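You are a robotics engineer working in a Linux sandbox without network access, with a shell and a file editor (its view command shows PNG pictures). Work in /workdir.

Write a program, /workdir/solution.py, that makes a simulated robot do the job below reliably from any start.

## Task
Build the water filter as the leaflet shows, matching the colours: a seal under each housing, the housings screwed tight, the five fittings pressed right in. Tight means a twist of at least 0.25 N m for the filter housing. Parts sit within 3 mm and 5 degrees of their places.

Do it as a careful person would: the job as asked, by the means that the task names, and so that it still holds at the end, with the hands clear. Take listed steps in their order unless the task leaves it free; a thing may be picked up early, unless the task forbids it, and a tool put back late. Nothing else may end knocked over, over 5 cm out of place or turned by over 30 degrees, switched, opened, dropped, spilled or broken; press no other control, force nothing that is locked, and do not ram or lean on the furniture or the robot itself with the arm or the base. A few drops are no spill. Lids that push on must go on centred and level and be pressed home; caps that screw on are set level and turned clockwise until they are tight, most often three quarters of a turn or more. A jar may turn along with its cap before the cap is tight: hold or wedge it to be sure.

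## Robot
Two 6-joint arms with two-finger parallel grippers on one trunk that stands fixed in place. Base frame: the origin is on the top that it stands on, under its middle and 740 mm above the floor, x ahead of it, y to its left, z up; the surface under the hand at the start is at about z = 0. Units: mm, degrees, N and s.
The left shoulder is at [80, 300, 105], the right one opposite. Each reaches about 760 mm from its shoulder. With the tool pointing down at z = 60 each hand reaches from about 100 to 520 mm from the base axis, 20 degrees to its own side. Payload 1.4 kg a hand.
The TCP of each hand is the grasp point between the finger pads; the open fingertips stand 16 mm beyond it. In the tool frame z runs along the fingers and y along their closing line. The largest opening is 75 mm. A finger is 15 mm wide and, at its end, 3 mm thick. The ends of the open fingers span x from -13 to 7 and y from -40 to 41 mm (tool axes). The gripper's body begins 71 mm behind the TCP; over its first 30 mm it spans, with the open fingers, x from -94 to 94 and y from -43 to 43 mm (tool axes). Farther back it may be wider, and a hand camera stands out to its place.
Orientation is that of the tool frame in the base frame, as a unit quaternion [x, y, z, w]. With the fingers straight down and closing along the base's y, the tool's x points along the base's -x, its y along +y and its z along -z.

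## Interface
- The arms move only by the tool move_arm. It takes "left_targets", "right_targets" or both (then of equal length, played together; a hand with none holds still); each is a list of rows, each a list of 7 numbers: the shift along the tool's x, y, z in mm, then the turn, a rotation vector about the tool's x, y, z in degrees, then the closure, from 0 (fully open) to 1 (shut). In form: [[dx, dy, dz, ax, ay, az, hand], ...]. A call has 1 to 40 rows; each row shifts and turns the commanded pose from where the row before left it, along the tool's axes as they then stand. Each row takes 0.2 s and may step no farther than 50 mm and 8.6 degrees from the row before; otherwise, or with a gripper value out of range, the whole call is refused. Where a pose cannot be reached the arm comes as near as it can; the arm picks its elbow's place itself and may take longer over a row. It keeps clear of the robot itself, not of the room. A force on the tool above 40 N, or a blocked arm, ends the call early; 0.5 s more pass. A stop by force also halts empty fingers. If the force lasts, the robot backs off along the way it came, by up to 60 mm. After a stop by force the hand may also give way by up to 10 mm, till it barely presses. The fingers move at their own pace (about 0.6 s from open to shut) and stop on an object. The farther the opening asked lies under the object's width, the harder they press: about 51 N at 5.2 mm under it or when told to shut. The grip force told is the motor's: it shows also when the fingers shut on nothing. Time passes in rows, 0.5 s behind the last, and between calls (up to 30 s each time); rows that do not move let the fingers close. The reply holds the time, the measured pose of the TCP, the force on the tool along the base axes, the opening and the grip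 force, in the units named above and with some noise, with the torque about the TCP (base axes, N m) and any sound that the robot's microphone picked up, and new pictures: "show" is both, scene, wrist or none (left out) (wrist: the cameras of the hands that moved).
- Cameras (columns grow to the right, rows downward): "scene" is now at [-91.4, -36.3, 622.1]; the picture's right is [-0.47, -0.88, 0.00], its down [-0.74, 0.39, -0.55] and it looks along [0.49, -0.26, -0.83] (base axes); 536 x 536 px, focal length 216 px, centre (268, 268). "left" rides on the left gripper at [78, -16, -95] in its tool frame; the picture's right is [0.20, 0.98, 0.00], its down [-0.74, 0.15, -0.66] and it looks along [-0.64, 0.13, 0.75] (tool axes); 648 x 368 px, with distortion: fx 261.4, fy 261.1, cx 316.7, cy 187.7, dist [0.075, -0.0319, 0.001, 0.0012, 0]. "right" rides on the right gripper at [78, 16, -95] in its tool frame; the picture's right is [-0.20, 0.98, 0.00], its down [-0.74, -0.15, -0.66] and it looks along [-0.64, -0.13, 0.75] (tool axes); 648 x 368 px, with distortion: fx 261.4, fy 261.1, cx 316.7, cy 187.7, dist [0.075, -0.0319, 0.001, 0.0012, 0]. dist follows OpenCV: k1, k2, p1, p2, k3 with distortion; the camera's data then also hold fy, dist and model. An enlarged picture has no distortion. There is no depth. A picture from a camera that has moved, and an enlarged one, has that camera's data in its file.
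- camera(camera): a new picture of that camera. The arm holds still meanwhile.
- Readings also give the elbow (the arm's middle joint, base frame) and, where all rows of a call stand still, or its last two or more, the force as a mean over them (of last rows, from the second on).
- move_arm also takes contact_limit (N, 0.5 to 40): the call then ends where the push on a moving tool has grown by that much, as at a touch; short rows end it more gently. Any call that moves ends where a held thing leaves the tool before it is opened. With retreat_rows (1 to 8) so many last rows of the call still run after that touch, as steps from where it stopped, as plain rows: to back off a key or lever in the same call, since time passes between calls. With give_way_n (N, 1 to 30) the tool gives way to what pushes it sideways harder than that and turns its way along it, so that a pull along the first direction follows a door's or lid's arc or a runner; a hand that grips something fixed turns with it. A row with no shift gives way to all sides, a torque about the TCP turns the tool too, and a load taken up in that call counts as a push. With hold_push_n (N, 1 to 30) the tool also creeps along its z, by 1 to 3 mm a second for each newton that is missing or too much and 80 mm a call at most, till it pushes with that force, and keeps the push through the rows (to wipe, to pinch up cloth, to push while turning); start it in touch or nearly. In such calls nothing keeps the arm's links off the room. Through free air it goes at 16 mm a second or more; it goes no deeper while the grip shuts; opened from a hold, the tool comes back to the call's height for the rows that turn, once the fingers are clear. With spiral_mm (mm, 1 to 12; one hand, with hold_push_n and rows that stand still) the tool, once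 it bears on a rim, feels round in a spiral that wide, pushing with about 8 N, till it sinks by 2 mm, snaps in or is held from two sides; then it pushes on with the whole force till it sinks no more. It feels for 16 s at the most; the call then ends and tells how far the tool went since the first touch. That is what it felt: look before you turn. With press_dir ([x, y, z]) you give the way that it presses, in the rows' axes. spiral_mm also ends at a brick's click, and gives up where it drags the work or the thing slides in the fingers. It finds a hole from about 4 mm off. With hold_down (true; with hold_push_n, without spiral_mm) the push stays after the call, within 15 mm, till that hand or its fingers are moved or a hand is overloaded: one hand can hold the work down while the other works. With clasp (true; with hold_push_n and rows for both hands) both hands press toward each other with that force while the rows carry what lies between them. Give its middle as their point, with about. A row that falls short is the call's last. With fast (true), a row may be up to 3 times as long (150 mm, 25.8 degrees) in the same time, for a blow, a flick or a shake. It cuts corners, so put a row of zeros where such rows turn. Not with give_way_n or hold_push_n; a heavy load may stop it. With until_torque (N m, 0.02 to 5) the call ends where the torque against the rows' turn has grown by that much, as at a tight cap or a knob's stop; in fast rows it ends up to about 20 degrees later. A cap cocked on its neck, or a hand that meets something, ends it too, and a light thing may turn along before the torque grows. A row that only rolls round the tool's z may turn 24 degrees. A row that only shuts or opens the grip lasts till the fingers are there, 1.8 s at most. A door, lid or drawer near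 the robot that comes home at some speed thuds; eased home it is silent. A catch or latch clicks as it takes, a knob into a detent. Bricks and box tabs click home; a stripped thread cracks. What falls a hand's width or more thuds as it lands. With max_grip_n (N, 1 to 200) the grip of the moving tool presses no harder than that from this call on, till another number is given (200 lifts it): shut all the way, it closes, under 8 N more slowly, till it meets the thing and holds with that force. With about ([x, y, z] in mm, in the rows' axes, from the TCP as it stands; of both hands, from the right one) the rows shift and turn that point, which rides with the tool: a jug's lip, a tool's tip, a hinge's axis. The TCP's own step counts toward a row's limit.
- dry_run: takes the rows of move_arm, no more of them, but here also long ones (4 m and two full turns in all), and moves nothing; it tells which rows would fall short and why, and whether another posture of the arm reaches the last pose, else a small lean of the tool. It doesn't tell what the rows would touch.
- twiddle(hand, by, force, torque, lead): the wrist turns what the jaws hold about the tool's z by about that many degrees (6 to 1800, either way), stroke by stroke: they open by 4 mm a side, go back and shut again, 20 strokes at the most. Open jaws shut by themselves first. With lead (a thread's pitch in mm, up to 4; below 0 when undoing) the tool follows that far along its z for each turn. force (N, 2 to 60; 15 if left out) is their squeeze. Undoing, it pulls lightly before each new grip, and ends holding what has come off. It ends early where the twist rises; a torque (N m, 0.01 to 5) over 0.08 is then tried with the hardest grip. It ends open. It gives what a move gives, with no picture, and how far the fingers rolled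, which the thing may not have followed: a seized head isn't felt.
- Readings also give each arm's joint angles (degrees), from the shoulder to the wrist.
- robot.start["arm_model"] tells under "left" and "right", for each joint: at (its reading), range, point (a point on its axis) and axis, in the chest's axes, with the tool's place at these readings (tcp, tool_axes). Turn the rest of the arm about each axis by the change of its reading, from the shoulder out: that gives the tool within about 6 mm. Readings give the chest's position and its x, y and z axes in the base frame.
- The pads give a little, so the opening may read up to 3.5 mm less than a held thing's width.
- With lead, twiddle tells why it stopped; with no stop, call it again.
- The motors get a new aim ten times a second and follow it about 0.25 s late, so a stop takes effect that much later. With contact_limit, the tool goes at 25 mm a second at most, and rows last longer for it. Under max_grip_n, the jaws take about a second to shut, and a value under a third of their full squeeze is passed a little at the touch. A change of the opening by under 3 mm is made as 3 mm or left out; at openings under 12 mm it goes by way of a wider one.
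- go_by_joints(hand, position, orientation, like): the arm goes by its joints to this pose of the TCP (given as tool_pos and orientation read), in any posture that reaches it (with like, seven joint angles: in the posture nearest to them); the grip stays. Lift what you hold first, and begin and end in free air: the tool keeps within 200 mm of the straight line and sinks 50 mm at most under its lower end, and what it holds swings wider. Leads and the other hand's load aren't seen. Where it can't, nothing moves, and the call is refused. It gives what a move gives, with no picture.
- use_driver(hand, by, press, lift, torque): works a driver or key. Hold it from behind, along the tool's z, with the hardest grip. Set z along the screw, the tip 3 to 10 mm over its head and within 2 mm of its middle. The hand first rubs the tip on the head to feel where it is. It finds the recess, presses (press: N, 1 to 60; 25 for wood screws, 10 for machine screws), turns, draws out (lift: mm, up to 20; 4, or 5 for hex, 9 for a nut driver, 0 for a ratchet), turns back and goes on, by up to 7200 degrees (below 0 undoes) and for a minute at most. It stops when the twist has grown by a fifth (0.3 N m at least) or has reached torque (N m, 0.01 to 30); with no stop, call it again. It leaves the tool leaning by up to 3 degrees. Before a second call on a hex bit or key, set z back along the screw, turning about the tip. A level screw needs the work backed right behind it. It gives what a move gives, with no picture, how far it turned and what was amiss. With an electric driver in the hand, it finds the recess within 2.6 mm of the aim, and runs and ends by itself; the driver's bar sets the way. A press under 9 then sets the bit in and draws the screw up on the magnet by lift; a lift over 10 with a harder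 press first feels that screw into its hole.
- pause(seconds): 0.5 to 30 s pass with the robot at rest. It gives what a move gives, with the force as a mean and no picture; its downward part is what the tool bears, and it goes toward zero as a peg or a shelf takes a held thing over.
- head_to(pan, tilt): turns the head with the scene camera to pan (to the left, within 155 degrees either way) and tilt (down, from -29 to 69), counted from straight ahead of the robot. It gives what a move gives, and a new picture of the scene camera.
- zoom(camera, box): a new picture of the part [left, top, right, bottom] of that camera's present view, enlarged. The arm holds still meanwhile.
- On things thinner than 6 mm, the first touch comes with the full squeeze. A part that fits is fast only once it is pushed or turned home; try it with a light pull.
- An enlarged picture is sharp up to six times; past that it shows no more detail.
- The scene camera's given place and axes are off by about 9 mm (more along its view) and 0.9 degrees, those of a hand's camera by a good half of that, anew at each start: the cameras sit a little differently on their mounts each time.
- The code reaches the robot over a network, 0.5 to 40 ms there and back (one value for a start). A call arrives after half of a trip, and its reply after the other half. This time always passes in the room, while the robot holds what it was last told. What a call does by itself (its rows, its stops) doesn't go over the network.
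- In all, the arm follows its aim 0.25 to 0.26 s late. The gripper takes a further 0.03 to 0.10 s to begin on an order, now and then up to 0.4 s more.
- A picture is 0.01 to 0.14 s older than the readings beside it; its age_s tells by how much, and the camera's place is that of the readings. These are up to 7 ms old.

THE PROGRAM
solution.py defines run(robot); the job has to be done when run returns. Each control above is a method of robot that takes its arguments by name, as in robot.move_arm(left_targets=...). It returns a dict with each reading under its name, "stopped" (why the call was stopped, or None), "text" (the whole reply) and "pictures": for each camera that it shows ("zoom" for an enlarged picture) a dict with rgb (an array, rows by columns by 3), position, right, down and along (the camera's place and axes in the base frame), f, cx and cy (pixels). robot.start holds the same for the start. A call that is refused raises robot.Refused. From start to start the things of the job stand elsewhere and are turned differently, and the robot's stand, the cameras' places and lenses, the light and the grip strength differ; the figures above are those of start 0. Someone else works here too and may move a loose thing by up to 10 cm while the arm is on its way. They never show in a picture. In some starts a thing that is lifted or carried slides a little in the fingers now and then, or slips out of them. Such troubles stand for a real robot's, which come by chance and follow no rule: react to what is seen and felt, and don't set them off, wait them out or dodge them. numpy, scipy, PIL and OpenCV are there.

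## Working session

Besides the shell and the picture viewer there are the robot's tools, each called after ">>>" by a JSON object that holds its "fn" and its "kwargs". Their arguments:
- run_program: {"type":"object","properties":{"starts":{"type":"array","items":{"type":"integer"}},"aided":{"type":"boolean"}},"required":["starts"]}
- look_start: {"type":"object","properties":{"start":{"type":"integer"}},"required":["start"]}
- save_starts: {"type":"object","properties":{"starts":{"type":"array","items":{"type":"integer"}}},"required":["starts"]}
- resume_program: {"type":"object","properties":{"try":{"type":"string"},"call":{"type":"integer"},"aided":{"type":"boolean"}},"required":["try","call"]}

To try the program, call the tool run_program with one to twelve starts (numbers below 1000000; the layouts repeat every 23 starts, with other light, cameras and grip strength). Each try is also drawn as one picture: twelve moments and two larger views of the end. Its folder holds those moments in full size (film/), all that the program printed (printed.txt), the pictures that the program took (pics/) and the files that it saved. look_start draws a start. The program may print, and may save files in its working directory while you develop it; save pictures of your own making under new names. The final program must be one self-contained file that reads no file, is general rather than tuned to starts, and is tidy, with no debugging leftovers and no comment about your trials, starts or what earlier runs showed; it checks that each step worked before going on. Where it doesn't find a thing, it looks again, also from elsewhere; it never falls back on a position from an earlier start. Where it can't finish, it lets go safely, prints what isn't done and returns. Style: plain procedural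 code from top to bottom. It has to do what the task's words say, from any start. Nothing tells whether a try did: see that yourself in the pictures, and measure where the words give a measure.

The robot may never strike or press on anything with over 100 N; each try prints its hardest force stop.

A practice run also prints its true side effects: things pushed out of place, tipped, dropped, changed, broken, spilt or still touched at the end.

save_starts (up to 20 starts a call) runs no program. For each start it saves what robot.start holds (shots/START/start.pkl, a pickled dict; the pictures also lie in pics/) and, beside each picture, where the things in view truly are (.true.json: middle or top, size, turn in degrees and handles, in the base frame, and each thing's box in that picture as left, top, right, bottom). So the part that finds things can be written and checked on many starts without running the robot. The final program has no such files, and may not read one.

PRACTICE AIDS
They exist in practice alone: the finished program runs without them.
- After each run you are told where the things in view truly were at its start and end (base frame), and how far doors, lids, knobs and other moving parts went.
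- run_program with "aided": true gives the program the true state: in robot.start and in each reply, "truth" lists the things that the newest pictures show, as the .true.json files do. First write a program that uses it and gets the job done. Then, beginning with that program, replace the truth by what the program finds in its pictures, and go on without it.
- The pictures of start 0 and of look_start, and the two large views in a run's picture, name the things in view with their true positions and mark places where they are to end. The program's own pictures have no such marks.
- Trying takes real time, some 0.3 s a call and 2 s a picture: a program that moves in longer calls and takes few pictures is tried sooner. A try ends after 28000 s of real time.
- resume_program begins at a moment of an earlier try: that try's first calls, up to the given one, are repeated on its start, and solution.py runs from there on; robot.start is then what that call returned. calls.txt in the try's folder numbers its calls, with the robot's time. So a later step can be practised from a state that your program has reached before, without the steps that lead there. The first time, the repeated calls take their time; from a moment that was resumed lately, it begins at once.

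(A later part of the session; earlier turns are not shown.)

```bash
cd /workdir; cat src/i_grasps.py src/j_search.py
```

```text
# ---------------------------------------------------------------- choosing how to hold a thing

SPINS = turn(2, np.arange(24) * 15 * DEG)
LIFT = 25
RELAY_COST = 4
TIGHTEST = np.array([-4, -2, -9, 3])  # the least gaps, and room at the joints, that are considered at all


def own_gap(kind, tools, balls):
    centres = balls[:, :3] @ np.swapaxes(tools[..., :3, :3], -1, -2) + tools[..., None, :3, 3]
    return np.min([(distance(solid, centres) - balls[:, 3]).min(-1) for solid in SHAPES[kind]['solids']], 0)


def ways_off(kind, G, width, opening, cost):
    """A grip with each way in which the hand can come off the thing: straight back, or sideways if that is shorter."""
    found, steps = [], np.arange(20, 105, 5)[:, None]
    for way in ((0, 0, -1), (-.94, 0, -.34), (.94, 0, -.34)):
        clear = own_gap(kind, G @ shift(*(steps * way).T), hand_balls('right', width / 2)) > 3
        far = steps[clear.argmax() if clear.any() else -1] + 8
        if not found or far < size(found[0].back) - 10 and own_gap(kind, G @ shift(*far * way / 2), hand_balls('right', opening)) > 3:
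            found.append(SimpleNamespace(tool=G, width=width, opening=opening, cost=cost + .5 * bool(found), back=far * way, odd=False))
        if size(found[0].back) < 55:
            break
    return found


def all_grasps(kind, grips):
    """The grips in which the open hand is clear of the thing and only the fingertips touch it when they close."""
    def fits(G, width, opening):
        backs = hand_balls('right', width)
        return own_gap(kind, G, hand_balls('right', min(opening + 3, 75))) > 3.5 and own_gap(kind, G, backs[backs[:, 2] < -15]) > -1

    return np.array([grasp for G, width, opening, cost in grips if kind == 'seal' or fits(G, width, opening)
                     for grasp in ways_off(kind, G, width, opening, cost)])


GRASPS = {kind: all_grasps(kind, m['grips']) for kind, m in SHAPES.items() if m['grips']}


def hands():
    return [hand for hand, arm in now.arms.items() if arm.usable]


def lowest(tools, balls):
    return (tools[..., 2, :3] @ balls[:, :3].T + tools[..., 2, 3:] - balls[:, 3]).min(-1)


def rate(hand, tools, backs, balls, rise, solids, slack=0):
    """What it costs to have the tool at these poses, to rise from there and to back off; inf where it cannot.

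    With slack, poses that fail by less than that many mm or degrees get a cost too.
    """
    cost, ok = np.full(len(tools), np.inf), np.nonzero(lowest(tools, balls) > .5)[0]
    if len(ok):
        ok = ok[inverse(hand, tools[ok])[1] > (3 - slack) * DEG]
    if not len(ok):
        return cost
    tools, backs = tools[ok], backs[ok]
    poses = [tools] + [tools @ shift(*backs.T * part) for part in (1, .5) if backs.any()]
    q, room = inverse(hand, np.stack(poses + [raised(tools, rise / part) for part in (1, 2) if rise > 50 * (part - 1)]))
    gap = np.c_[np.full((len(ok), 3), 99.), room.min(0) / DEG]
    for postures in q:
        left = (gap > TIGHTEST - slack).all(1)
        if left.any():
            gap[left, :3] = np.minimum(gap[left, :3], clearance(hand, postures[left], balls, solids))
    view = np.arcsin(tools[:, 2, :3] @ unit(now.arms[hand].eye[:3, 3])) / DEG
    tips, rest, _, room = gap.T
    short = np.c_[(9 - tips) / 4, (1 - tips) * 1.5, (18 - rest) / 5, 4 - rest, (14 - room) / 8, 4 - room, (36 - view) / 20]
    cost[ok] = np.where((gap > TIGHTEST - slack).all(1), (np.maximum(short, 0) ** 2).sum(1), np.inf)
    for T in (T for who, T in now.failures if who == hand):
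        askew = 3 - (tools[:, :3, :3] * T[:3, :3]).sum((1, 2))
        cost[ok] += 3 * np.exp(-(size(tools[:, :3, 3] - T[:3, 3]) / 150) ** 2 - askew / (20 * DEG) ** 2)
    return cost


def rate_holds(hand, thing, poses, grasps, rise, spare=99):
    """The cost of holding a thing at each of the poses by each of the grasps (the last axis)."""
    cost, solids = np.full(poses.shape[:-2] + (len(grasps),), np.inf), obstacles(hand, [thing])
    openings = np.array([min(grasp.width + spare, grasp.opening) for grasp in grasps])
    for opening in np.unique(openings):
        some, balls = np.nonzero(openings == opening)[0], hand_balls(hand, opening)
        tools = poses[..., None, :, :] @ np.array([grasps[k].tool for k in some])
        backs = np.resize([grasps[k].back for k in some], tools.shape[:-2] + (3,))
        balls = balls[balls[:, 2] < -8] if thing.kind == 'seal' else balls
        cost[..., some] = rate(hand, tools.reshape(-1, 4, 4), backs.reshape(-1, 3), balls, rise, solids).reshape(tools.shape[:-2])
    return cost


def spun(kind, poses):
    """The poses, each turned about the thing's axis in all the ways that make no difference."""
    return poses[..., None, :, :] @ (SPINS if SHAPES[kind]['round'] else SPINS[:1])


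def afloat(kind, poses):
    """The poses, raised where a thing appears to be sunk in the table; the hand that saw it there has that much more room."""
    return raised(poses, np.maximum(-(poses[..., 2, :3] @ SHAPES[kind]['fine'].T).min(-1) - poses[..., 2, 3], 0))


def rate_picks(hand, thing, poses, grasps):
    return rate_holds(hand, thing, spun(thing.kind, afloat(thing.kind, poses)), grasps, LIFT) + [grasp.cost for grasp in grasps]


def rate_pushes(hand, poses, grasps, force=36):
    """The cost of pushing on a thing at each of the poses by each of the grasps; over 20 where the arm would refuse."""
    q = inverse(hand, poses[..., None, :, :] @ np.array([grasp.tool for grasp in grasps]))[0]
    beyond = force * spring(hand, q, poses[..., None, :3, 3])
    refused = (leeway(hand, q + beyond) < 8) | (inverse(hand, forward(hand, q + beyond))[1] < 0)
    ahead = size((forward(hand, q + beyond) - forward(hand, q))[..., :3, 3])
    return (size(beyond[..., 3:]) / (14 * DEG)) ** 2 + (ahead / 120) ** 2 + 20 * refused


def rate_view(kind, camera):
    """What it costs that a camera at this pose from a held thing misses the seat under it, or cannot tell how it tilts."""
    _, down, along = apply(inv(camera), (0, 0, -10))
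    head_on = {'housing': 55 - size(camera[:2, 3]), 'spout': 36 - abs(camera[0, 3])}.get(kind, 0)
    return min(max(-down / max(along, 1) - .4, 0) / .1, 5) ** 2 + (max(head_on, 0) / 12) ** 2


def rate_seats(hand, thing, seat, grasps):
    """The cost of each spin (rows) and grasp at the seat; a thing that is not round has to be turned right afterwards."""
    m, poses = SHAPES[thing.kind], raised(now.base @ seat.pose, seat.short) @ SPINS
    cost = rate_holds(hand, thing, poses, grasps, seat.rise - seat.short, 9)
    if thing.kind in SOCKETS:
        cost += np.minimum(rate_pushes(hand, poses, grasps) / 2, 5) + rate_pushes(hand, poses, grasps, seat.push)
    cost += [rate_view(thing.kind, grasp.tool @ now.arms[hand].eye) for grasp in grasps]
    if not m['round']:
        top = m['dots'][m['dots'][:, 2] > 24]
        gap = gaps(np.swapaxes(poses[:, :3, :3] @ top.T, 1, 2) + poses[:, None, :3, 3], np.ones(len(top)), obstacles(hand, [thing]))
        angle = abs(untwist(SPINS)[:, 5])
        cost += np.where(gap.min(1) > 6, 2.5 * (angle > 0) + angle, np.inf)[:, None]
    return cost


def cheapest(cost, count):
    order = np.argsort(cost)[:count]
    return order[np.isfinite(cost[order])]


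def straddled(m, local, margin):
    """The leftmost and rightmost of a thing's points that lie between the fingers, taken as larger by a margin."""
    points = m['fine'] @ np.swapaxes(local[:, :3, :3], 1, 2) + local[:, None, :3, 3]
    x, y, z = np.moveaxis(points, -1, 0)
    inside = (x < 7 + margin) & (x > np.interp(z, FINGER_Z, FINGER_BACK) - margin) & (z < 16 + margin)
    weights = [np.exp(np.where(inside, side * y, -99) / .7) for side in (-1, 1)]
    return [(weight[..., None] * points).sum(1) / weight.sum(1)[:, None] for weight in weights]


def odd_grasps(hand, thing):
    """Grasps at any angle, on any part of a fitting, that get it out of a narrow place; found by trying and improving."""
    m, solids, back = SHAPES[thing.kind], obstacles(hand, [thing]), np.array([0, 0, -40])
    pose, reach = afloat(thing.kind, thing.pose), np.array([16, 16, 6, np.pi, 40 * DEG, 65 * DEG, 5, 4])
    tries = RNG.uniform(-1, 1, (6000, 8)) * reach
    for spread in (.16, .12, .08, .06, .04, .03, .02, 0):
        yaw, roll, pitch, spare, aside = tries[:, 3:].T
        tools = (shift(*(apply(pose, m['anchor']) + tries[:, :3]).T) @ turn(2, yaw) @ turn(0, roll)
                 @ turn(1, np.pi + pitch) @ shift(0, 0, -11))
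        left, right = (end[:, 1] for end in straddled(m, inv(tools) @ pose, 2))
        tools, openings = tools @ shift(0, (left + right) / 2 + aside, 0), np.clip((right - left + 14 + spare) // 3 * 3, 15, 75)
        cost = np.zeros(len(tries))
        for opening in np.unique(openings):
            some, balls = openings == opening, hand_balls(hand, opening)
            tools[some] = raised(tools[some], np.maximum(1 - lowest(tools[some], balls), 0))
            cost[some] = rate(hand, tools[some], np.resize(back, (some.sum(), 3)), balls, LIFT, solids, 400 * max(spread - .03, 0))
        (left, right), (one, other) = (straddled(m, inv(tools) @ pose, margin) for margin in (2, -3))
        width, own = other[:, 1] - one[:, 1], 4
        for fault in (np.maximum(6 - openings / 2 - left[:, 1], 0) / 2, np.maximum(6 - openings / 2 + right[:, 1], 0) / 2,
                      (right[:, 1] - left[:, 1] - width) / 1.5, size((other - one)[:, ::2]) / np.maximum(width, .1) / .2,
                      (one + other)[:, 1] / 6, np.maximum(8 - width, 0)):
            own = own + fault ** 2
        best = cheapest(cost + own, 24)
        if not len(best):
            return []
        tries = np.r_[tries[best], tries[best].repeat(25, 0) + RNG.normal(0, spread, (25 * len(best), 8)) * [20, 20, 12, 2, 1, 1.5, 10, 8]]
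    return [SimpleNamespace(tool=inv(pose) @ tools[k], width=width[k], opening=openings[k], cost=own[k], back=back, odd=True)
            for k in best[:4]]


def free_places(thing, rest, count):
    """Poses in which a thing can rest like this on the table, with room all round."""
    m, poses = SHAPES[thing.kind], turn(2, RNG.uniform(0, 2 * np.pi, 12 * count)) @ rest
    poses[:, :2, 3] += RNG.uniform((110, -560), (560, 240), (12 * count, 2)) - poses[:, :2, :3] @ m['centre']
    dots = np.swapaxes(poses[:, :3, :3] @ m['dots'].T, 1, 2) + poses[:, None, :3, 3]
    return poses[gaps(dots, np.full(len(m['dots']), 6.), obstacles('right', [thing])).min(1) > ROOMY - 1][:count]


def plan_relay(thing, seat, options, enough, rests):
    """Of options (hand, grasps, their costs): the best way to lay a thing down where it can be taken to its seat."""
    grasps, best = GRASPS[thing.kind], None
    seats = {hand: rate_seats(hand, thing, seat, grasps).min(0) for hand in hands()}
    for batch in range(12):
        rest = rests[batch % len(rests)]
        above = [lowest(spun(thing.kind, rest) @ grasp.tool, hand_balls('right', grasp.opening)).max() > .5 for grasp in grasps]
        places = free_places(thing, rest, 70)
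        there = [rate_holds(hand, thing, spun(thing.kind, raised(places, 2)), held, LIFT, 9) + cost for hand, held, cost in options]
        ok = cheapest(np.min([cost.min((1, 2)) for cost in there], 0), 40)
        onward = np.full(len(ok), 40.) + abs(places[ok, 1, 3] - now.base[1, 3]) / 50
        for hand, at_seat in seats.items():
            some = cheapest(np.where(above, at_seat + [grasp.cost for grasp in grasps] + 2 * RNG.random(len(grasps)), np.inf), 16)
            if len(some) and len(ok):
                cost = rate_picks(hand, thing, places[ok], grasps[some]) + at_seat[some]
                onward = np.minimum(onward, cost.min((1, 2)))
        for (hand, held, _), cost in zip(options, there):
            total = cost[ok] + onward[:, None, None] + RELAY_COST + 3 * (thing.kind in SOCKETS and rest[2, 2] > .9)
            if total.min(initial=np.inf) < (best.cost if best else np.inf):
                k, spin, g = np.unravel_index(total.argmin(), total.shape)
                best = SimpleNamespace(cost=total.min(), thing=thing, hand=hand, grasp=held[g], place=spun(thing.kind, places[ok[k]])[spin])
        if best and batch and best.cost < enough + min(cost.min() for cost in seats.values()) + batch / 2:
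            break
    return best


def plan_fetch(things, seat):
    """The best thing, hand and grasp for a seat, going there at once or by way of a place on the table."""
    grasps, plans, options = GRASPS[things[0].kind], [], {}
    seats = {hand: rate_seats(hand, things[0], seat, grasps).min(0) for hand in hands()}
    for k, thing in enumerate(things):
        picks = {hand: rate_picks(hand, thing, thing.pose, grasps).min(0) + thing.trouble[hand] for hand in hands()}
        cramped = thing.kind in SOCKETS and thing.kind != 'spout' and min(cost.min() for cost in picks.values()) > 9
        for hand, cost in picks.items():
            plans += [SimpleNamespace(cost=(cost + seats[hand])[g], thing=thing, hand=hand, grasp=grasps[g], place=None)
                      for g in cheapest(cost + seats[hand], 1)]
            some = np.r_[grasps[cheapest(cost + RNG.random(len(cost)), 14)], odd_grasps(hand, thing) if cramped else []]
            if len(some):
                options.setdefault(k, []).append((hand, some, rate_picks(hand, thing, thing.pose, some).min(0) + thing.trouble[hand]))
    for k, choice in options.items():
        least = min(cost.min() for _, _, cost in choice) + RELAY_COST + 2
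        if all(plan.cost > least + min(cost.min() for cost in seats.values()) for plan in plans):
            plans += filter(None, [plan_relay(things[k], seat, choice, least, SHAPES[things[k].kind]['rests'][:2])])
    return min(plans, key=lambda plan: plan.cost, default=None)


# ---------------------------------------------------------------- finding things again

def squared(grasp, T):
    """The pose in the hand nearest to T that the flat pads leave to a thing that is gripped across its axis."""
    T = twist([0, 0, 0, *np.cross(T[:3, 2], unit(T[:3, 2] * [1, 0, 1]))]) @ T
    return shift(0, inv(grasp.tool)[1, 3] - T[1, 3], 0) @ T


def sight_held(hand, p):
    """Finds the held thing in its hand's picture, where it may have slid, and tells whether it is still there."""
    arm = now.arms[hand]
    kind, view, down = arm.held.kind, inv(arm.eye), -arm.tool[2, :3] * [1, 0, 1]
    m, small, loose = SHAPES[kind], kind in SOCKETS and kind != 'spout', kind == 'seal' or arm.grasp.odd
    spread = ((3, 3, 2, 8, 8, 8) if loose else (2, 1, 2, 1.5, 1.5, 2) if small
              else (5, .7, 5, 1, 8, 1) if kind == 'spout' else (3, 1, 3, 2, 6, 2))

    def fit(guess, handicap):
        prior = belief(guess, inv(guess)[:3, 3], spread, m['round'] or kind == 'spout')
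        T, score, _ = track(m, view @ guess, p, [6, 4, 2.5, 1.5, 1, .6][small:5 + (kind == 'spout')], prior)
        return score - handicap, T

    def jogged(T):
        return twist(RNG.normal(0, [1.5, 0, 2, 0, 4 * DEG, 0])) @ T @ turn(2, RNG.normal(0, 5 * DEG))

    was = arm.in_hand if loose else squared(arm.grasp, arm.in_hand)
    fits = [fit(was, 0)]
    if fits[0][0] < (.36 if small else .55):
        fits += [fit(shift(*slide * down) @ turn(1, tilt * DEG) @ was @ turn(2, swing * DEG), .2 if small else .08)
                 for slide in (-7, 0, 7, 14, 21) for tilt in (-12, 0, 12) for swing in ((-15, 0, 15) if kind == 'spout' else (0,))]
    for _ in range(12 * (kind == 'spout')):
        fits.append(fit(jogged(squared(arm.grasp, arm.eye @ best_first(fits)[0][1])), .015))
    score, T = best_first(fits)[0]
    print('  held', len(now.log), f'{score:.2f}', untwist(arm.eye @ T @ inv(arm.in_hand))[:3], f'{angle_between((arm.eye @ T)[:3, 2], arm.in_hand[:3, 2]) / DEG:.1f}', arm.opening)  #dbg
    now.notes.append(('fit', len(now.log), kind, T, score))  #dbg
    if arm.opening > 3 and score > .28:
        arm.in_hand = arm.eye @ T
    return arm.opening > (3 if score > .28 else max(3, .7 * arm.width))


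def move_base(T):
    for thing in now.things:
        if thing.seat:
            thing.pose = T @ inv(now.base) @ thing.pose
    now.base = T


def forget(thing, spot):
    now.things = [it for it in now.things if it is not thing]
    now.hints.append((thing.kind, spot, 110))
    now.stale = True


def review(p, but=None):
    """Notices tall loose things that are no longer where they were."""
    for thing in things_of('housing', *NECKS):
        if thing is not but and not thing.seat and thing.pose is not None:
            shown, share = agreement(p, thing.kind, thing.pose)
            print('  review', len(now.log), thing.kind, middle(thing), f'{shown:.2f} {share:.2f}') if shown > .6 and share < .45 else 0  #dbg
            if shown > .6 and share < .2:
                forget(thing, middle(thing))


def observe(hand, but=None):
    """A hand picture with all that is known entered in it, but for one thing; 'base' is the base's pose as it shows it."""
    arm, p = now.arms[hand], look(hand)
    if arm.held:
        p['held'] = sight_held(hand, p)
        account_for(p, arm.held.kind, arm.tool @ arm.in_hand)
    for thing in now.things:
        if thing is not but and thing.pose is not None:
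            account_for(p, thing.kind, thing.pose)
    T, score, info = sight_base(p, 1)
    p['base'], p['base seen'] = p['pose'] @ T if score > .35 else now.base, score > .35
    moved = untwist(inv(now.base) @ p['base'])
    doubt = np.diag(np.linalg.inv(info[np.ix_([0, 1, 5], [0, 1, 5])] + 1e-6 * np.eye(3))) ** .5 / [.5, .5, .25 * DEG]
    trusty = score > .5 and doubt.max() < 1 and size(arm.force) < 7 and size(p['base'][:3, 3] - p['pose'][:3, 3]) < 330
    if trusty and (size(moved[:2]) > 4 or abs(moved[5]) > 1.5 * DEG):
        print('  BASE MOVED', len(now.log), f'{score:.2f}', moved * [1, 1, 1, 57, 57, 57])  #dbg
        move_base(levelled(p['base']))
    p['base shown'] = agreement(p, 'base', now.base)[0]
    account_for(p, 'base', p['base'])
    p['base score'] = score  #dbg
    review(p, but)
    return p


def resight(p, thing, enough):
    """Finds a loose thing again in a picture, where it was or near there; tells whether it did so with enough of a score."""
    def merit(score, T):
        return score + .3 * (agreement(p, kind, T)[1] - .5)

    kind = thing.kind
    score, T = settle(kind, thing.pose, p, [10, 6, 4, 2.5, 1.5, 1], (20, 20, 1.5, 2, 2, 90))
    score = merit(score, T) - .2 * (kind == 'spout')
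    for fits in candidates(kind, p, middle(thing), 130):
        for other, S in fits:
            apart = size(apply(S, SHAPES[kind]['centre']) - middle(thing))
            if other > .25 and (apart < 40 or score < .4) and merit(other, S) - .05 > score and plausible(kind, S, thing):
                score, T = merit(other, S) - .05, S
        if score > SURE + .1:
            break
    print('  seen', len(now.log), kind, f'{score:.2f} {agreement(p, kind, T)[1]:.2f}', apply(T, SHAPES[kind]['centre']), apply(T, SHAPES[kind]['centre']) - middle(thing), T[:3, 2])  #dbg
    now.notes.append(('fit', len(now.log), kind, inv(p['pose']) @ T, score))  #dbg
    if score > enough and kind == 'housing':
        along = T[:3, 2] @ thing.pose[:3, 2]
        thing.pose, thing.doubtful = T @ END_FOR_END if along < 0 else T, thing.doubtful or abs(along) < .8
        check_ends(p, thing)
    elif score > enough:
        thing.pose = T
    return score > enough


def stand_off(hand, thing):
    """Brings a hand's camera to where it sees a thing well, this hand's if it can; gives that hand."""
    near = 120 + SHAPES[thing.kind]['reach'] / 2
    for far, steep in ((near + 110, 55), (near + 200, 75)):
        for viewer in sorted(hands(), key=lambda other: other != hand):
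            choice = viewpoints(viewer, middle(thing), near, far, steep * DEG, 25)
            if len(choice) and attempt(travel, viewer, choice[abs(size((choice - now.arms[viewer].q) * SWEEP) - 160).argmin()]):
                return viewer
    return hand


def relocate(hand, thing):
    """Finds a loose thing again from here or else from nearby, or gives it up for lost; tells whether it was found."""
    if resight(observe(hand, thing), thing, CLEAR - .12 * (thing.kind == 'spout')):
        return True
    if resight(observe(stand_off(hand, thing), thing), thing, .42):
        return True
    forget(thing, middle(thing))
    return False


def look_into(thing):
    """Looks at one end of a housing, to tell its mouth from its bottom."""
    options = [(abs(unit((forward(hand, q) @ now.arms[hand].eye)[:3, 3] - middle(thing)) @ thing.pose[:3, 2]), hand, q)
               for hand in hands() for q in viewpoints(hand, middle(thing), 190, 300, 60 * DEG, 45)]
    for _, hand, q in sorted(options, key=lambda option: -option[0] - RNG.uniform(0, .1))[:3]:
        if thing.doubtful and attempt(travel, hand, q) and not relocate(hand, thing):
            break
    thing.doubtful = False


def overview(p):
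    """Enters the robot and all that is known into a scene picture."""
    p['pose'] = now.scene['pose']
    mask_robot(p)
    account_for(p, 'base', now.base)
    for thing in now.things:
        account_for(p, thing.kind, thing.pose)
    return p


def rescan():
    """Parks the arms and goes over the table again with the scene camera."""
    for hand in SIDE:
        park(hand)
    find_things(overview(mosaic()), now.base[:3, 3], 520)
    now.stale = False


def in_sight(camera, spots, tops):
    """How well a hand's camera at this pose shows each of the spots, given the heights of what stands on the table."""
    x, y, z = apply(inv(camera), spots).T
    shown = (abs(x) < z) & (y > -.6 * z) & (y < .25 * z)
    for height in (20, 28, 45, 70, 100, 135):
        point = spots + (camera[:3, 3] - spots) * (height - spots[:, 2:]) / (camera[2, 3] - spots[:, 2:])
        i, j = np.clip((point - CELLS[0, 0])[:, :2] / CELL + .5, 0, np.array(tops.shape) - 1).astype(int).T
        shown &= tops[i, j] < height
    return shown * np.clip((480 - size(spots - camera[:3, 3])) / 240, 0, 1)


def search(views):
    """Looks for the missing things with the hands' cameras, where they are likeliest to be."""
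    tops, solids = np.zeros(CELLS.shape[:2]), obstacles('right')
    for height in (4, 20, 28, 45, 70, 100, 135):
        tops[np.min([distance(solid, CELLS + [0, 0, height]) for solid in solids], 0) < 0] = height
    x, y = CELLS[..., 0], CELLS[..., 1]
    spaced = (x % 20 == 0) & (y % 20 == 0) & (x > 20) & (y > now.wall) & (y < 300) & (now.fields[0][2] > 0) & (tops < 40)
    spots = CELLS[spaced] + (tops[spaced, None] + 8) * UP
    usual, left = (.06 + now.unseen[spaced] + (now.fields[1][2][spaced] < 9)) * (tops[spaced] == 0) + .02, np.ones(len(spots))
    for _ in range(views):
        if not missing():
            break
        hope = left * (usual + sum(np.exp(-(size(spots - spot) / radius) ** 2) * 3000 / radius ** 1.7
                                   for kind, spot, radius in now.hints if kind in missing()))
        options = [(hand, q, in_sight(forward(hand, q) @ now.arms[hand].eye, spots, tops))
                   for spot in RNG.choice(spots, 5, p=hope / hope.sum()) for hand in hands()
                   for q in viewpoints(hand, spot, 170, 340, 55 * DEG, 45)[:25]]
        if options:
            hand, q, shown = max(options, key=lambda option: option[2] @ hope)
            left *= 1 - .85 * shown
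            print('  search', len(now.log), hand, missing(), (shown * hope) @ spots / (shown @ hope), f'{shown @ hope:.0f} of {hope.sum():.0f}')  #dbg
            if attempt(travel, hand, q):
                find_things(observe(hand), forward(hand, q)[:3, 3], 420)
    now.hints = [hint for hint in now.hints if hint[0] in missing()]
    map_room(now.scene)
```

```bash
cd /workdir; cat src/k_handling.py src/l_mounting.py src/z_run.py
```

```text
# ---------------------------------------------------------------- picking things up and laying them down

GRIP_FORCE = {'seal': 14, 'yellow': 30, 'black': 30, 'orange': 30, 'housing': 40}


def reach(plan):
    """Brings the open hand in front of the thing and looks at it from there; gives the tool's pose for the grip, if that still suits."""
    hand, thing, grasp = plan.hand, plan.thing, plan.grasp
    cost = rate_picks(hand, thing, thing.pose, [grasp])[:, 0]
    tool = spun(thing.kind, thing.pose)[cost.argmin()] @ grasp.tool
    approach = inverse(hand, tool @ shift(*grasp.back))[0]
    travel(hand, approach, grasp.opening)
    if not relocate(hand, thing) or now.stale or thing.doubtful:
        return None
    tools = spun(thing.kind, thing.pose) @ grasp.tool
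    change = untwist(inv(tool) @ tools)
    again = rate_picks(hand, thing, thing.pose, [grasp])[:, 0]
    again[(size(change[:, :3]) > 12) | (size(change[:, 3:]) > 20 * DEG)] = np.inf
    if again.min() > 1.3 * cost.min() + 4:
        return None
    if size(now.arms[hand].q - approach) > .1:
        travel(hand, inverse(hand, tools[again.argmin()] @ shift(*grasp.back))[0])
    return tools[again.argmin()]


def draw_out(hand):
    """Draws the spout out of the rack, leaning it to the rack's middle so that it does not jam; tells whether the rack stayed."""
    arm, rack = now.arms[hand], things_of('rack')[0]
    start, (foot, axis) = arm.tool, (arm.tool @ arm.in_hand)[:3, [3, 2]].T
    for lean in (4.5, 8, 2, 11):
        tilt = np.cross(axis, UP + lean * DEG * unit((rack.pose[:3, 3] - foot) * [1, 1, 0]))
        tool = shift(*foot) @ twist([0, 0, 0, *tilt]) @ shift(*-foot) @ start
        drive(hand, line(hand, raised(tool, 3)), 4)
        drive(hand, line(hand, raised(tool, LIFT)), 6)
        p = observe(hand, rack)
        _, T = max((settle('rack', raised(rack.pose, height), p, [12, 8, 5, 3, 2, 1], (15, 15, play, play / 2, play / 2, 8))
                    for height, play in ((0, 1), (0, 10), (18, 10))), key=lambda fit: fit[0])
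        print('  drawn', len(now.log), lean, f'{_:.2f}', apply(T, (*RACK_HOLES[0][:2], 0)))  #dbg
        if apply(T, (*RACK_HOLES[0][:2], 0))[2] < 10:
            return True
        drive(hand, line(hand, start), 6)
    return False


def pick(plan, tool):
    """Grips the thing, lifts it and checks that it came along."""
    hand, thing, grasp = plan.hand, plan.thing, plan.grasp
    arm = now.arms[hand]
    thing.trouble[hand] += 2
    pinpoint(hand, tool @ shift(*grasp.back * .8), tool, (0, 0, 0), 1.5)
    drive(hand, line(hand, tool), 8, still=2)
    if short_of(hand, tool) > 2.8 and learn_sag(hand, inverse(hand, tool)[0], .6):
        drive(hand, line(hand, tool), 8, still=2)
    print('  at', len(now.log), (inv(tool) @ arm.tool)[:3, 3], arm.force)  #dbg
    if short_of(hand, tool) > 7:
        print(f'Something is in the way to the {thing.kind}')
    else:
        if thing.kind == 'seal':
            drive(hand, line(hand, raised(tool, -2.5)), 5, press=3.5, still=2)
        grip(hand, 0, GRIP_FORCE.get(thing.kind, 55))
    print('  grip', len(now.log), arm.opening, grasp.width, (inv(tool) @ arm.tool)[:3, 3], arm.force)  #dbg
    if arm.closure < 1 or arm.opening < 3 or abs(arm.opening - grasp.width) > 7 and not grasp.odd:
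        grip(hand, grasp.opening)
        drive(hand, line(hand, tool @ shift(*grasp.back)), 12)
        require(False, f'the fingers missed the {thing.kind}')
    in_hand = twist(untwist(inv(arm.tool) @ tool) * [1, 0, 1, 0, 1, 0]) @ inv(grasp.tool)
    arm.held, arm.in_hand, arm.grasp, arm.width = thing, in_hand, grasp, arm.opening
    arm.doubts, source, thing.pose = 2 * grasp.odd - 2 * (thing.kind == 'spout'), thing.pose, None
    if thing.kind != 'spout' or source[2, 2] < .9 or not things_of('rack'):
        drive(hand, line(hand, raised(tool, LIFT)), 10)
    elif not draw_out(hand):
        let_go(hand)
        require(False, 'the spout is stuck in the rack')
    p = observe(hand)
    if not p['held']:
        arm.held, thing.pose = None, source
        relocate(hand, thing)
        require(False, f'the {thing.kind} did not come along')
    thing.trouble[hand] -= 2


def check_hold(hand, p):
    """Notices a thing that has left the fingers."""
    arm = now.arms[hand]
    thing = arm.held
    if not p['held']:
        forget(thing, arm.tool[:3, 3] * [1, 1, 0])
        arm.held = None
        require(False, f'the {thing.kind} has slipped out')


def present_grasp(hand):
    arm = now.arms[hand]
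    return SimpleNamespace(**dict(vars(arm.grasp), tool=inv(arm.in_hand), width=max(arm.opening, 4.7)))


def let_go(hand):
    """Opens the fingers as far as there is room, and backs off."""
    arm = now.arms[hand]
    thing, tool, solids = arm.held, arm.tool, obstacles(hand)
    thing.pose, arm.held = tool @ arm.in_hand, None
    openings = np.minimum(max(arm.opening, 5) + np.array([11, 16, 21]), 75)
    roomy = [opening for opening in openings if clearance(hand, arm.q[None], hand_balls(hand, opening), solids).min() > 5]
    grip(hand, max(roomy, default=openings[0]))
    drive(hand, line(hand, tool @ shift(*arm.grasp.back)), 10)
    return thing


def lay_down(hand, seat):
    """Lays the held thing where it can be gripped anew for its seat; failing that, as it hangs from the fingers."""
    arm = now.arms[hand]
    m, options = SHAPES[arm.held.kind], [(hand, [present_grasp(hand)], np.zeros(1))]
    down = turn(1, np.pi)
    hanging = raised(down, 3 - lowest(down, carried(hand) + [0, 0, 0, 1])) @ arm.in_hand
    plan = (plan_relay(arm.held, seat, options, RELAY_COST + 2, m['rests'][:2])
            or plan_relay(arm.held, seat, options, 50, [hanging]))
    require(plan, f'there is no room to lay the {arm.held.kind} down')
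    print('  LAY', len(now.log), f'{plan.cost:.1f}', plan.place[:3, 3], plan.place[:3, 2])  #dbg
    travel(hand, inverse(hand, raised(plan.place, LIFT) @ inv(arm.in_hand))[0])
    check_hold(hand, observe(hand))
    tool = plan.place @ inv(arm.in_hand)
    drive(hand, line(hand, raised(tool, -1.5 - np.clip(lowest(tool, carried(hand)), -8, 8))), 7, still=2)
    thing = let_go(hand)
    thing.pose = plan.place
    relocate(hand, thing)


def fetch(kind, seat):
    """Picks up a loose thing of this kind, the one that is easiest to bring to the seat; gives the plan for it."""
    for _ in range(6):
        review(overview(picture(order('camera', camera='scene')['pictures']['scene'])))
        if now.stale:
            rescan()
            search(3)
        if all(thing.seat for thing in things_of(kind)):
            search(12)
        for thing in things_of(kind):
            if thing.doubtful:
                look_into(thing)
        loose = [thing for thing in things_of(kind) if not thing.seat]
        require(loose, f'no {kind} is to be found')
        plan = plan_fetch(loose, seat)
        require(plan, f'the {kind} cannot be reached')
        print('PLAN', len(now.log), kind, f'{plan.cost:.1f}', plan.hand, middle(plan.thing), 'relay' * (plan.place is not None), 'odd' * plan.grasp.odd, inv(plan.grasp.tool)[:3, 2], inv(plan.grasp.tool)[:3, 3], plan.grasp.back)  #dbg
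        tool = reach(plan)
        if tool is not None:
            pick(plan, tool)
            return plan
    require(False, f'the {kind} does not keep still')


# ---------------------------------------------------------------- mounting things on the base

TIGHT = .34  # N m of twist beyond that of free turning
MISSES = np.mgrid[-4:4.1:.25, -4:4.1:.25, :1].reshape(3, -1).T  # where an opening may be, from where it appears to be
TURNING = dict(GRASPS, housing=np.array([
    SimpleNamespace(tool=G, width=width, opening=opening, cost=cost, back=np.zeros(3)) for height in (97, 88, 76)
    for G, width, opening, cost in across(56, (height,), (0,), spare=14, leans=range(-60, 61, 15), cost=(97 - height) / 20)]))


def seat_for(kind, colour):
    """A thing's place on the base, with heights counted from there.

    turned counts a housing's steps of ten degrees.
    It is brought in at rise, meets the rim unless it is centred to within play, is in once it is below inside,
    and is lowered to short with the given push.
    """
    if kind in SOCKETS:
        pose, heights, push = SOCKETS[kind][0] @ shift(0, 0, SOCKET_TOP - 15), (24, 15, 11, 1.5, 1.1), 9
    else:
        pose = NECKS[colour] @ shift(0, 0, DECK)
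        heights, push = {'seal': ((28, 15, 18, 13, 1.6), 0), 'housing': ((104, 15, 13.2, 10, 1.6), 4)}.get(kind, ((32, 23, 12, 0, 2.4), 2))
    return SimpleNamespace(kind=kind, colour=colour, pose=pose, push=push, thing=None, hand=None,
                           sits=False, snapped=False, tight=False, turned=0, **dict(zip(('rise', 'rim', 'inside', 'short', 'play'), heights)))


def offset_from(hand, seat):
    """Looks at the held thing over its seat; gives the seat's place and the thing's offset from it."""
    arm, p = now.arms[hand], observe(hand)
    require(p['held'], f'the {seat.kind} has slipped out')
    require(p['base seen'] or p['base shown'] < .2, 'the base is not to be seen')
    place = (p['base'] @ seat.pose)[:3, 3]
    print('  off', len(now.log), f"base {p['base score']:.2f}", place - (now.base @ seat.pose)[:3, 3], (arm.tool @ arm.in_hand)[:3, 3] - place, (arm.tool @ arm.in_hand)[:2, 2] / DEG, arm.force)  #dbg
    return place, (arm.tool @ arm.in_hand)[:3, 3] - place


def push_home(hand, seat, tool):
    """Pushes the fitting that the hand holds harder and harder, till it snaps in."""
    arm, q, push = now.arms[hand], inverse(hand, tool)[0], 16
    for _ in range(7):
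        seat.snapped = seat.snapped or 'snap' in drive(hand, [q], 5, press=push, still=2)['text']
        print('  push', len(now.log), f'{push:.0f}', seat.snapped, (inv(tool) @ now.arms[hand].tool)[:3, 3], now.arms[hand].force)  #dbg
        if seat.snapped or size(arm.force) > 35 or push > 36:
            break
        push += min(4.5, 36.5 - size(arm.force))
    drive(hand, [q], 12, press=1)


def insert(hand, seat, spin):
    """Lowers the held thing into its seat, trying other spots as long as it meets the rim."""
    arm, fitting = now.arms[hand], seat.kind in SOCKETS
    odds, aim, drift = np.exp(-(size(MISSES) / 2.2) ** 2), np.zeros(3), np.zeros(3)
    catches = np.exp(-(size(MISSES[:, None] - MISSES) / seat.play) ** 4)

    def tool_at(height):
        facing = arm.tool @ arm.in_hand if SHAPES[seat.kind]['round'] else now.base @ seat.pose @ spin
        return shift(*place + aim - drift + height * UP) @ turn(2, np.arctan2(facing[1, 0], facing[0, 0])) @ inv(arm.in_hand)

    planned = arm.in_hand
    place, off = offset_from(hand, seat)
    require(size(apply(arm.in_hand @ inv(planned), [(0, 0, 0), (0, 0, -60)]) - [(0, 0, 0), (0, 0, -60)]).max() < 9,
            f'the {seat.kind} has slid in the fingers')
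    if seat.kind == 'housing':
        pinpoint(hand, tool_at(seat.rise), tool_at(seat.rise - 12), arm.in_hand[:3, 3], 2)
        drive(hand, line(hand, tool_at(78)), 8, still=2)
        require(short_of(hand, tool_at(78)) < 10, 'the housing has caught on the cartridge')
    for _ in range(12 if fitting else 4 if seat.kind == 'seal' else 7):
        drive(hand, line(hand, tool_at(seat.rim + 8)), 10, still=2)
        place, off = offset_from(hand, seat)
        pinpoint(hand, tool_at(seat.rim + 4), tool_at(seat.rim - 6), arm.in_hand[:3, 3], seat.play * .6)
        path = line(hand, tool_at(seat.short - 1))
        seat.snapped = 'snap' in drive(hand, [*path, path[-1]], 5, press=[0] * len(path) + [seat.push], still=2)['text']
        place, off = offset_from(hand, seat)
        if seat.snapped or off[2] < seat.inside and size(off[:2]) < (2 if seat.kind == 'seal' else 5):
            break
        require(off[2] < seat.rim + 7, f'something is in the way of the {seat.kind}')
        drive(hand, line(hand, tool_at(seat.rim + 3)), 10)
        ray = place + off - (arm.tool @ arm.eye)[:3, 3]
        odds *= 1 - .8 * np.exp(-(size(MISSES - off * [1, 1, 0]) / seat.play) ** 4)
        odds *= np.exp(-(size(MISSES + ray * [1, 1, 0] * np.clip(seat.rim - off[2], -2, 2) / ray[2]) / 4) ** 2)
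        aim, drift = MISSES[(catches @ odds).argmax()], np.clip(drift + .5 * (off - aim) * [1, 1, 0], -4, 4)
        print('  MISS', len(now.log), 'next', aim, drift)  #dbg
    else:
        require(seat.kind == 'seal', f'the {seat.kind} does not go in')
    aim, drift = np.zeros((2, 3)) if fitting else (aim, drift)
    if fitting and rate_pushes(hand, arm.tool @ arm.in_hand, [present_grasp(hand)])[0] < 8:
        push_home(hand, seat, tool_at(0))
    elif seat.push:
        drive(hand, line(hand, tool_at(off[2] + 1))[-1:], 12)


def measure(seat):
    """The seated thing's pose from its seat, as the hand's camera shows it from here or else from nearby; None if it is not seen."""
    thing, play = seat.thing, .3 if seat.kind in SOCKETS else 1
    facing = levelled(inv(now.base) @ thing.pose)[:3, :3]
    for view in range(4):
        if view:
            seat.hand = stand_off(seat.hand, thing)
        p = observe(seat.hand, thing)
        T = p['base'] @ seat.pose
        T[:3, :3] = T[:3, :3] @ facing
        yaws = [0] if SHAPES[thing.kind]['round'] else range(-40 - 40 * view, 41 + 40 * view, 10)
        guesses = [raised(T, height) @ turn(2, yaw * DEG) for height in (0, 6, 12) for yaw in yaws]
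        score, S = max((settle(thing.kind, S, p, [4, 2.5, 1.5, 1], (play, play, 4, 1, 1, 20)) for S in guesses), key=lambda fit: fit[0])
        found = inv(p['base'] @ seat.pose) @ S
        now.notes.append(('fit', len(now.log), thing.kind, inv(p['pose']) @ S, score))  #dbg
        print('  measured', len(now.log), f"{score:.2f} base {p['base score']:.2f}", untwist(found) * [1, 1, 1, 57, 57, 57])  #dbg
        if score > .45 and p['base seen']:
            thing.pose = now.base @ seat.pose @ shift(0, 0, found[2, 3]) @ turn(2, untwist(levelled(found))[5])
            return found
    return None


def holder():
    return next((hand for hand, arm in now.arms.items() if arm.held), None)


def still_outside(hand, seat):
    """Whether the hand still holds the thing and has not got it into its seat."""
    arm, p = now.arms[hand], observe(hand)
    off = (arm.tool @ arm.in_hand - p['base'] @ seat.pose)[:3, 3]
    return p['held'] and not seat.snapped and (off[2] > seat.inside or size(off[:2]) > 8)


def bring(seat):
    """Brings a thing to its seat, by way of the table where it has to be gripped anew, and lets go of it there."""
    for _ in range(5):
        plan = None if holder() else fetch(seat.kind, seat)
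        hand = holder()
        arm = now.arms[hand]
        cost = rate_seats(hand, arm.held, seat, [present_grasp(hand)])[:, 0]
        if arm.doubts < 2 and cost.min() < (40 if plan is None or plan.place is None else 2):
            break
        lay_down(hand, seat)
    require(arm.held, f'the {seat.kind} cannot be brought to its place')
    spin = SPINS[cost.argmin()]
    print('SEAT', len(now.log), seat.kind, f'{cost.min():.1f}', cost.argmin() * 15)  #dbg
    checkpoint('held ' + seat.kind)  #dbg
    arm.doubts += 1
    travel(hand, inverse(hand, raised(now.base @ seat.pose @ spin, seat.rise + 4) @ inv(arm.in_hand))[0])
    if not attempt(insert, hand, seat, spin) and still_outside(hand, seat):
        arm.held.trouble[hand] += 1.5
        drive(hand, line(hand, raised(arm.tool, max(5, seat.rise + seat.pose[2, 3] - (arm.tool @ arm.in_hand)[2, 3]))), 10)
        require(False, f'the {seat.kind} has to be brought in anew')
    arm.held.seat, seat.thing, seat.hand = seat, arm.held, hand
    let_go(hand)


def unseat(seat, complaint):
    """Takes a thing that turns out not to be in its seat for a loose one again."""
    thing = seat.thing
    thing.seat = seat.thing = None
    seat.sits, seat.turned = False, 0
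    relocate(seat.hand, thing)
    require(False, complaint)


def mount(seat):
    """Puts a thing in its seat and checks how it sits."""
    if not seat.thing:
        bring(seat)
    found = measure(seat)
    height = found[2, 3] if found is not None else 0 if seat.kind in SOCKETS else np.inf
    if not seat.snapped and height > (13.3 if seat.kind == 'housing' else 11 if seat.kind in SOCKETS else 3):
        unseat(seat, f'the {seat.kind} does not sit right')
    seat.sits = True
    checkpoint('mounted ' + seat.kind)  #dbg


def plan_stroke(thing, angles):
    """The hand and grasp that can best turn a seated thing, and through which of the angles."""
    grasps, best = TURNING[thing.kind], (np.inf,)
    for hand in hands():
        cost = rate_holds(hand, thing, thing.pose @ turn(2, angles), grasps, 0)
        for first in range(36 if thing.kind == 'housing' else 1):
            total = (np.maximum.accumulate(cost[first:])[1:] / 2 + [grasp.cost for grasp in grasps] + thing.trouble[hand]
                     + 2.5 * angles[-1] / (angles[first + 1:, None] - angles[first]))
            last, g = np.unravel_index(total.argmin(), total.shape)
            best = min(best, (total.min(), hand, grasps[g], angles[first:first + last + 2]), key=lambda plan: plan[0])
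    require(len(best) > 1, f'the {thing.kind} cannot be turned')
    print('STROKE', len(now.log), f'{best[0]:.1f}', best[1], inv(best[2].tool)[:3, 2], inv(best[2].tool)[:3, 3], best[3][[0, -1]] / DEG)  #dbg
    return best[1:]


def close_in(hand, thing, grasp, angles):
    """Brings the open fingers round a seated thing; gives the postures that turn it through the angles."""
    tools = thing.pose @ turn(2, angles) @ grasp.tool
    path = np.array(way_out(hand, inverse(hand, tools[0])[0], hand_balls(hand, grasp.opening), obstacles(hand)))
    was = now.base @ thing.seat.pose
    travel(hand, path[-1], grasp.opening)
    drive(hand, path[-1:], 8)
    correction = shift(*(observe(hand)['base'] @ thing.seat.pose - was)[:3, 3])
    require(size(correction[:3, 3]) < 9, 'the base has moved')
    drive(hand, inverse(hand, correction @ forward(hand, path[::-1]))[0], 9, still=2)
    return inverse(hand, correction @ tools)[0]


def tighten(seat):
    """Screws a housing down, stroke by stroke, till the twist rises, and checks that it has come down."""
    thing = seat.thing
    hand, grasp, angles = plan_stroke(thing, -10 * DEG * np.arange(61))
    arm, stroke, seat.hand = now.arms[hand], close_in(hand, thing, grasp, angles), hand
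    felt, squeeze, limit, at = [.06] * 3, 26, seat.turned + 200, 0
    while felt[-1] < np.median(felt) + TIGHT and seat.turned < limit:
        if at == 0:
            grip(hand, 0, squeeze)
            require(abs(arm.opening - grasp.width) < 6, 'the fingers missed the housing')
        some = stroke[at + 1:at + (4 if seat.turned < 75 else 2)]
        drive(hand, some, 15, press=squeeze / 6, max_grip_n=squeeze)
        at, seat.turned = at + len(some), seat.turned + len(some)
        felt.append(arm.torque[2])
        print('  turn', len(now.log), seat.turned, (inv(forward(hand, some[-1])) @ arm.tool)[:3, 3], arm.force, (arm.torque * 100).round(), arm.opening)  #dbg
        if felt[-1] > np.median(felt) + TIGHT / 2:
            squeeze = min(squeeze + 10, 56)
        if at == len(stroke) - 1 and felt[-1] < np.median(felt) + TIGHT:
            drive(hand, some[-1:], 15, still=0)
            grip(hand, grasp.opening)
            drive(hand, stroke[::-1], 28, still=2)
            at = 0
    drive(hand, stroke[at:at + 1], 15, still=0)
    grip(hand, grasp.opening)
    withdraw(hand)
    found = measure(seat)
    require(seat.turned < limit and (found is None or found[2, 3] < 8), 'the housing is not tight')
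    seat.tight = True


def press(seat):
    """Grips a fitting anew that has not snapped into its socket yet, and pushes it home."""
    thing, options = seat.thing, []
    poses, grasps = spun(thing.kind, thing.pose), GRASPS[thing.kind]
    for hand in hands():
        cost = rate_holds(hand, thing, poses, grasps, 0) + rate_pushes(hand, poses, grasps) + [grasp.cost for grasp in grasps]
        options.append((cost.min() + thing.trouble[hand], hand, *np.unravel_index(cost.argmin(), cost.shape)))
    cost, hand, spin, g = min(options)
    print('PRESS', len(now.log), f'{cost:.1f}', hand, inv(grasps[g].tool)[:3, 2], inv(grasps[g].tool)[:3, 3])  #dbg
    require(cost < np.inf, f'the {thing.kind} cannot be pressed')
    thing.trouble[hand] += 4
    seat.hand = hand
    q = close_in(hand, thing, grasps[g], np.array([spin * 15 * DEG]))[0]
    grip(hand, 0, 55)
    gripped = now.arms[hand].opening > 3
    if gripped:
        push_home(hand, seat, raised(forward(hand, q), (now.base @ seat.pose - thing.pose)[2, 3]))
    grip(hand, grasps[g].opening)
    withdraw(hand)
    found = measure(seat)
    if found is None and not gripped:
        unseat(seat, f'the {thing.kind} is not in its socket')
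    require(seat.snapped or found is not None and found[2, 3] < 1.5, f'the {thing.kind} is not pressed home')
    seat.snapped = True


def align(seat):
    """Turns a fitting in its socket till it points as the leaflet shows."""
    thing = seat.thing
    for _ in range(9):
        found = measure(seat)
        require(found is not None, f'the {thing.kind} is not to be seen')
        angle = -untwist(found)[5]
        if abs(angle) < 2.2 * DEG:
            return
        seat.hand, grasp, angles = plan_stroke(thing, np.linspace(0, angle, 2 + int(abs(angle) / (10 * DEG))))
        stroke = close_in(seat.hand, thing, grasp, angles)
        grip(seat.hand, 0)
        drive(seat.hand, stroke, 8, press=1, still=2)
        thing.pose = thing.pose @ turn(2, angles[-1])
        grip(seat.hand, grasp.opening)
        withdraw(seat.hand)
    require(False, f'the {thing.kind} does not point the right way')


# ---------------------------------------------------------------- the job

def recover():
    """Notes the approach that failed, gets both hands clear and finds out whether they still hold anything."""
    now.failures.append(now.goal)
    for hand, arm in now.arms.items():
        if size(arm.q - PARK) > .15:
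            if arm.held:
                attempt(check_hold, hand, observe(hand))
            elif arm.closure == 1:
                attempt(grip, hand, min(arm.opening + 12, 75))
            attempt(withdraw, hand)


def complete(seat):
    """Does what is left to do at a seat."""
    if not seat.sits:
        mount(seat)
    if seat.kind == 'housing' and not seat.tight:
        tighten(seat)
    if seat.kind in SOCKETS and not seat.snapped:
        press(seat)
    if not SHAPES[seat.kind]['round']:
        align(seat)


def plan_job():
    """The seats in the leaflet's order; of the necks, the one farthest from the arms comes first."""
    necks = sorted(NECKS, key=lambda colour: -min(size((now.base @ NECKS[colour])[:2, 3] - (60, y)) for y in (-300, 300)))
    fittings = [seat_for(kind, SOCKETS[kind][1]) for kind in ('bung', 'gauge', 'elbow', 'spout', 'knob')]
    now.seats = [seat_for(kind or colour, colour) for kind in ('seal', None, 'housing') for colour in necks] + fittings
    now.seats += [seat for seat in fittings if not SHAPES[seat.kind]['round']]  # a last look at which way they point


def build():
    while now.seats:
        setbacks = 0
        while not attempt(complete, now.seats[0]):
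            recover()
            setbacks += 1
            require(len(now.log) < 1600, 'too long')  #dbg
            require(setbacks < 10, f'giving up on the {now.seats[0].kind}')
        seat = now.seats[0]  #dbg
        now.seats, now.failures = now.seats[1:], []
        checkpoint('done ' + seat.kind)  #dbg


def prepare():
    survey()
    calibrate()
    search(8)
    plan_job()
    checkpoint('prepared')  #dbg


def run(robot):
    wake(robot)
    if attempt(prepare):
        attempt(build)
        for seat in now.seats:
            print(f'Not done: the {seat.kind} at the {seat.colour} seat')
    else:
        print('Not done: nothing has been built')
    if holder():
        attempt(lay_down, holder(), now.seats[0])
    for hand in SIDE:
        attempt(park, hand)
```

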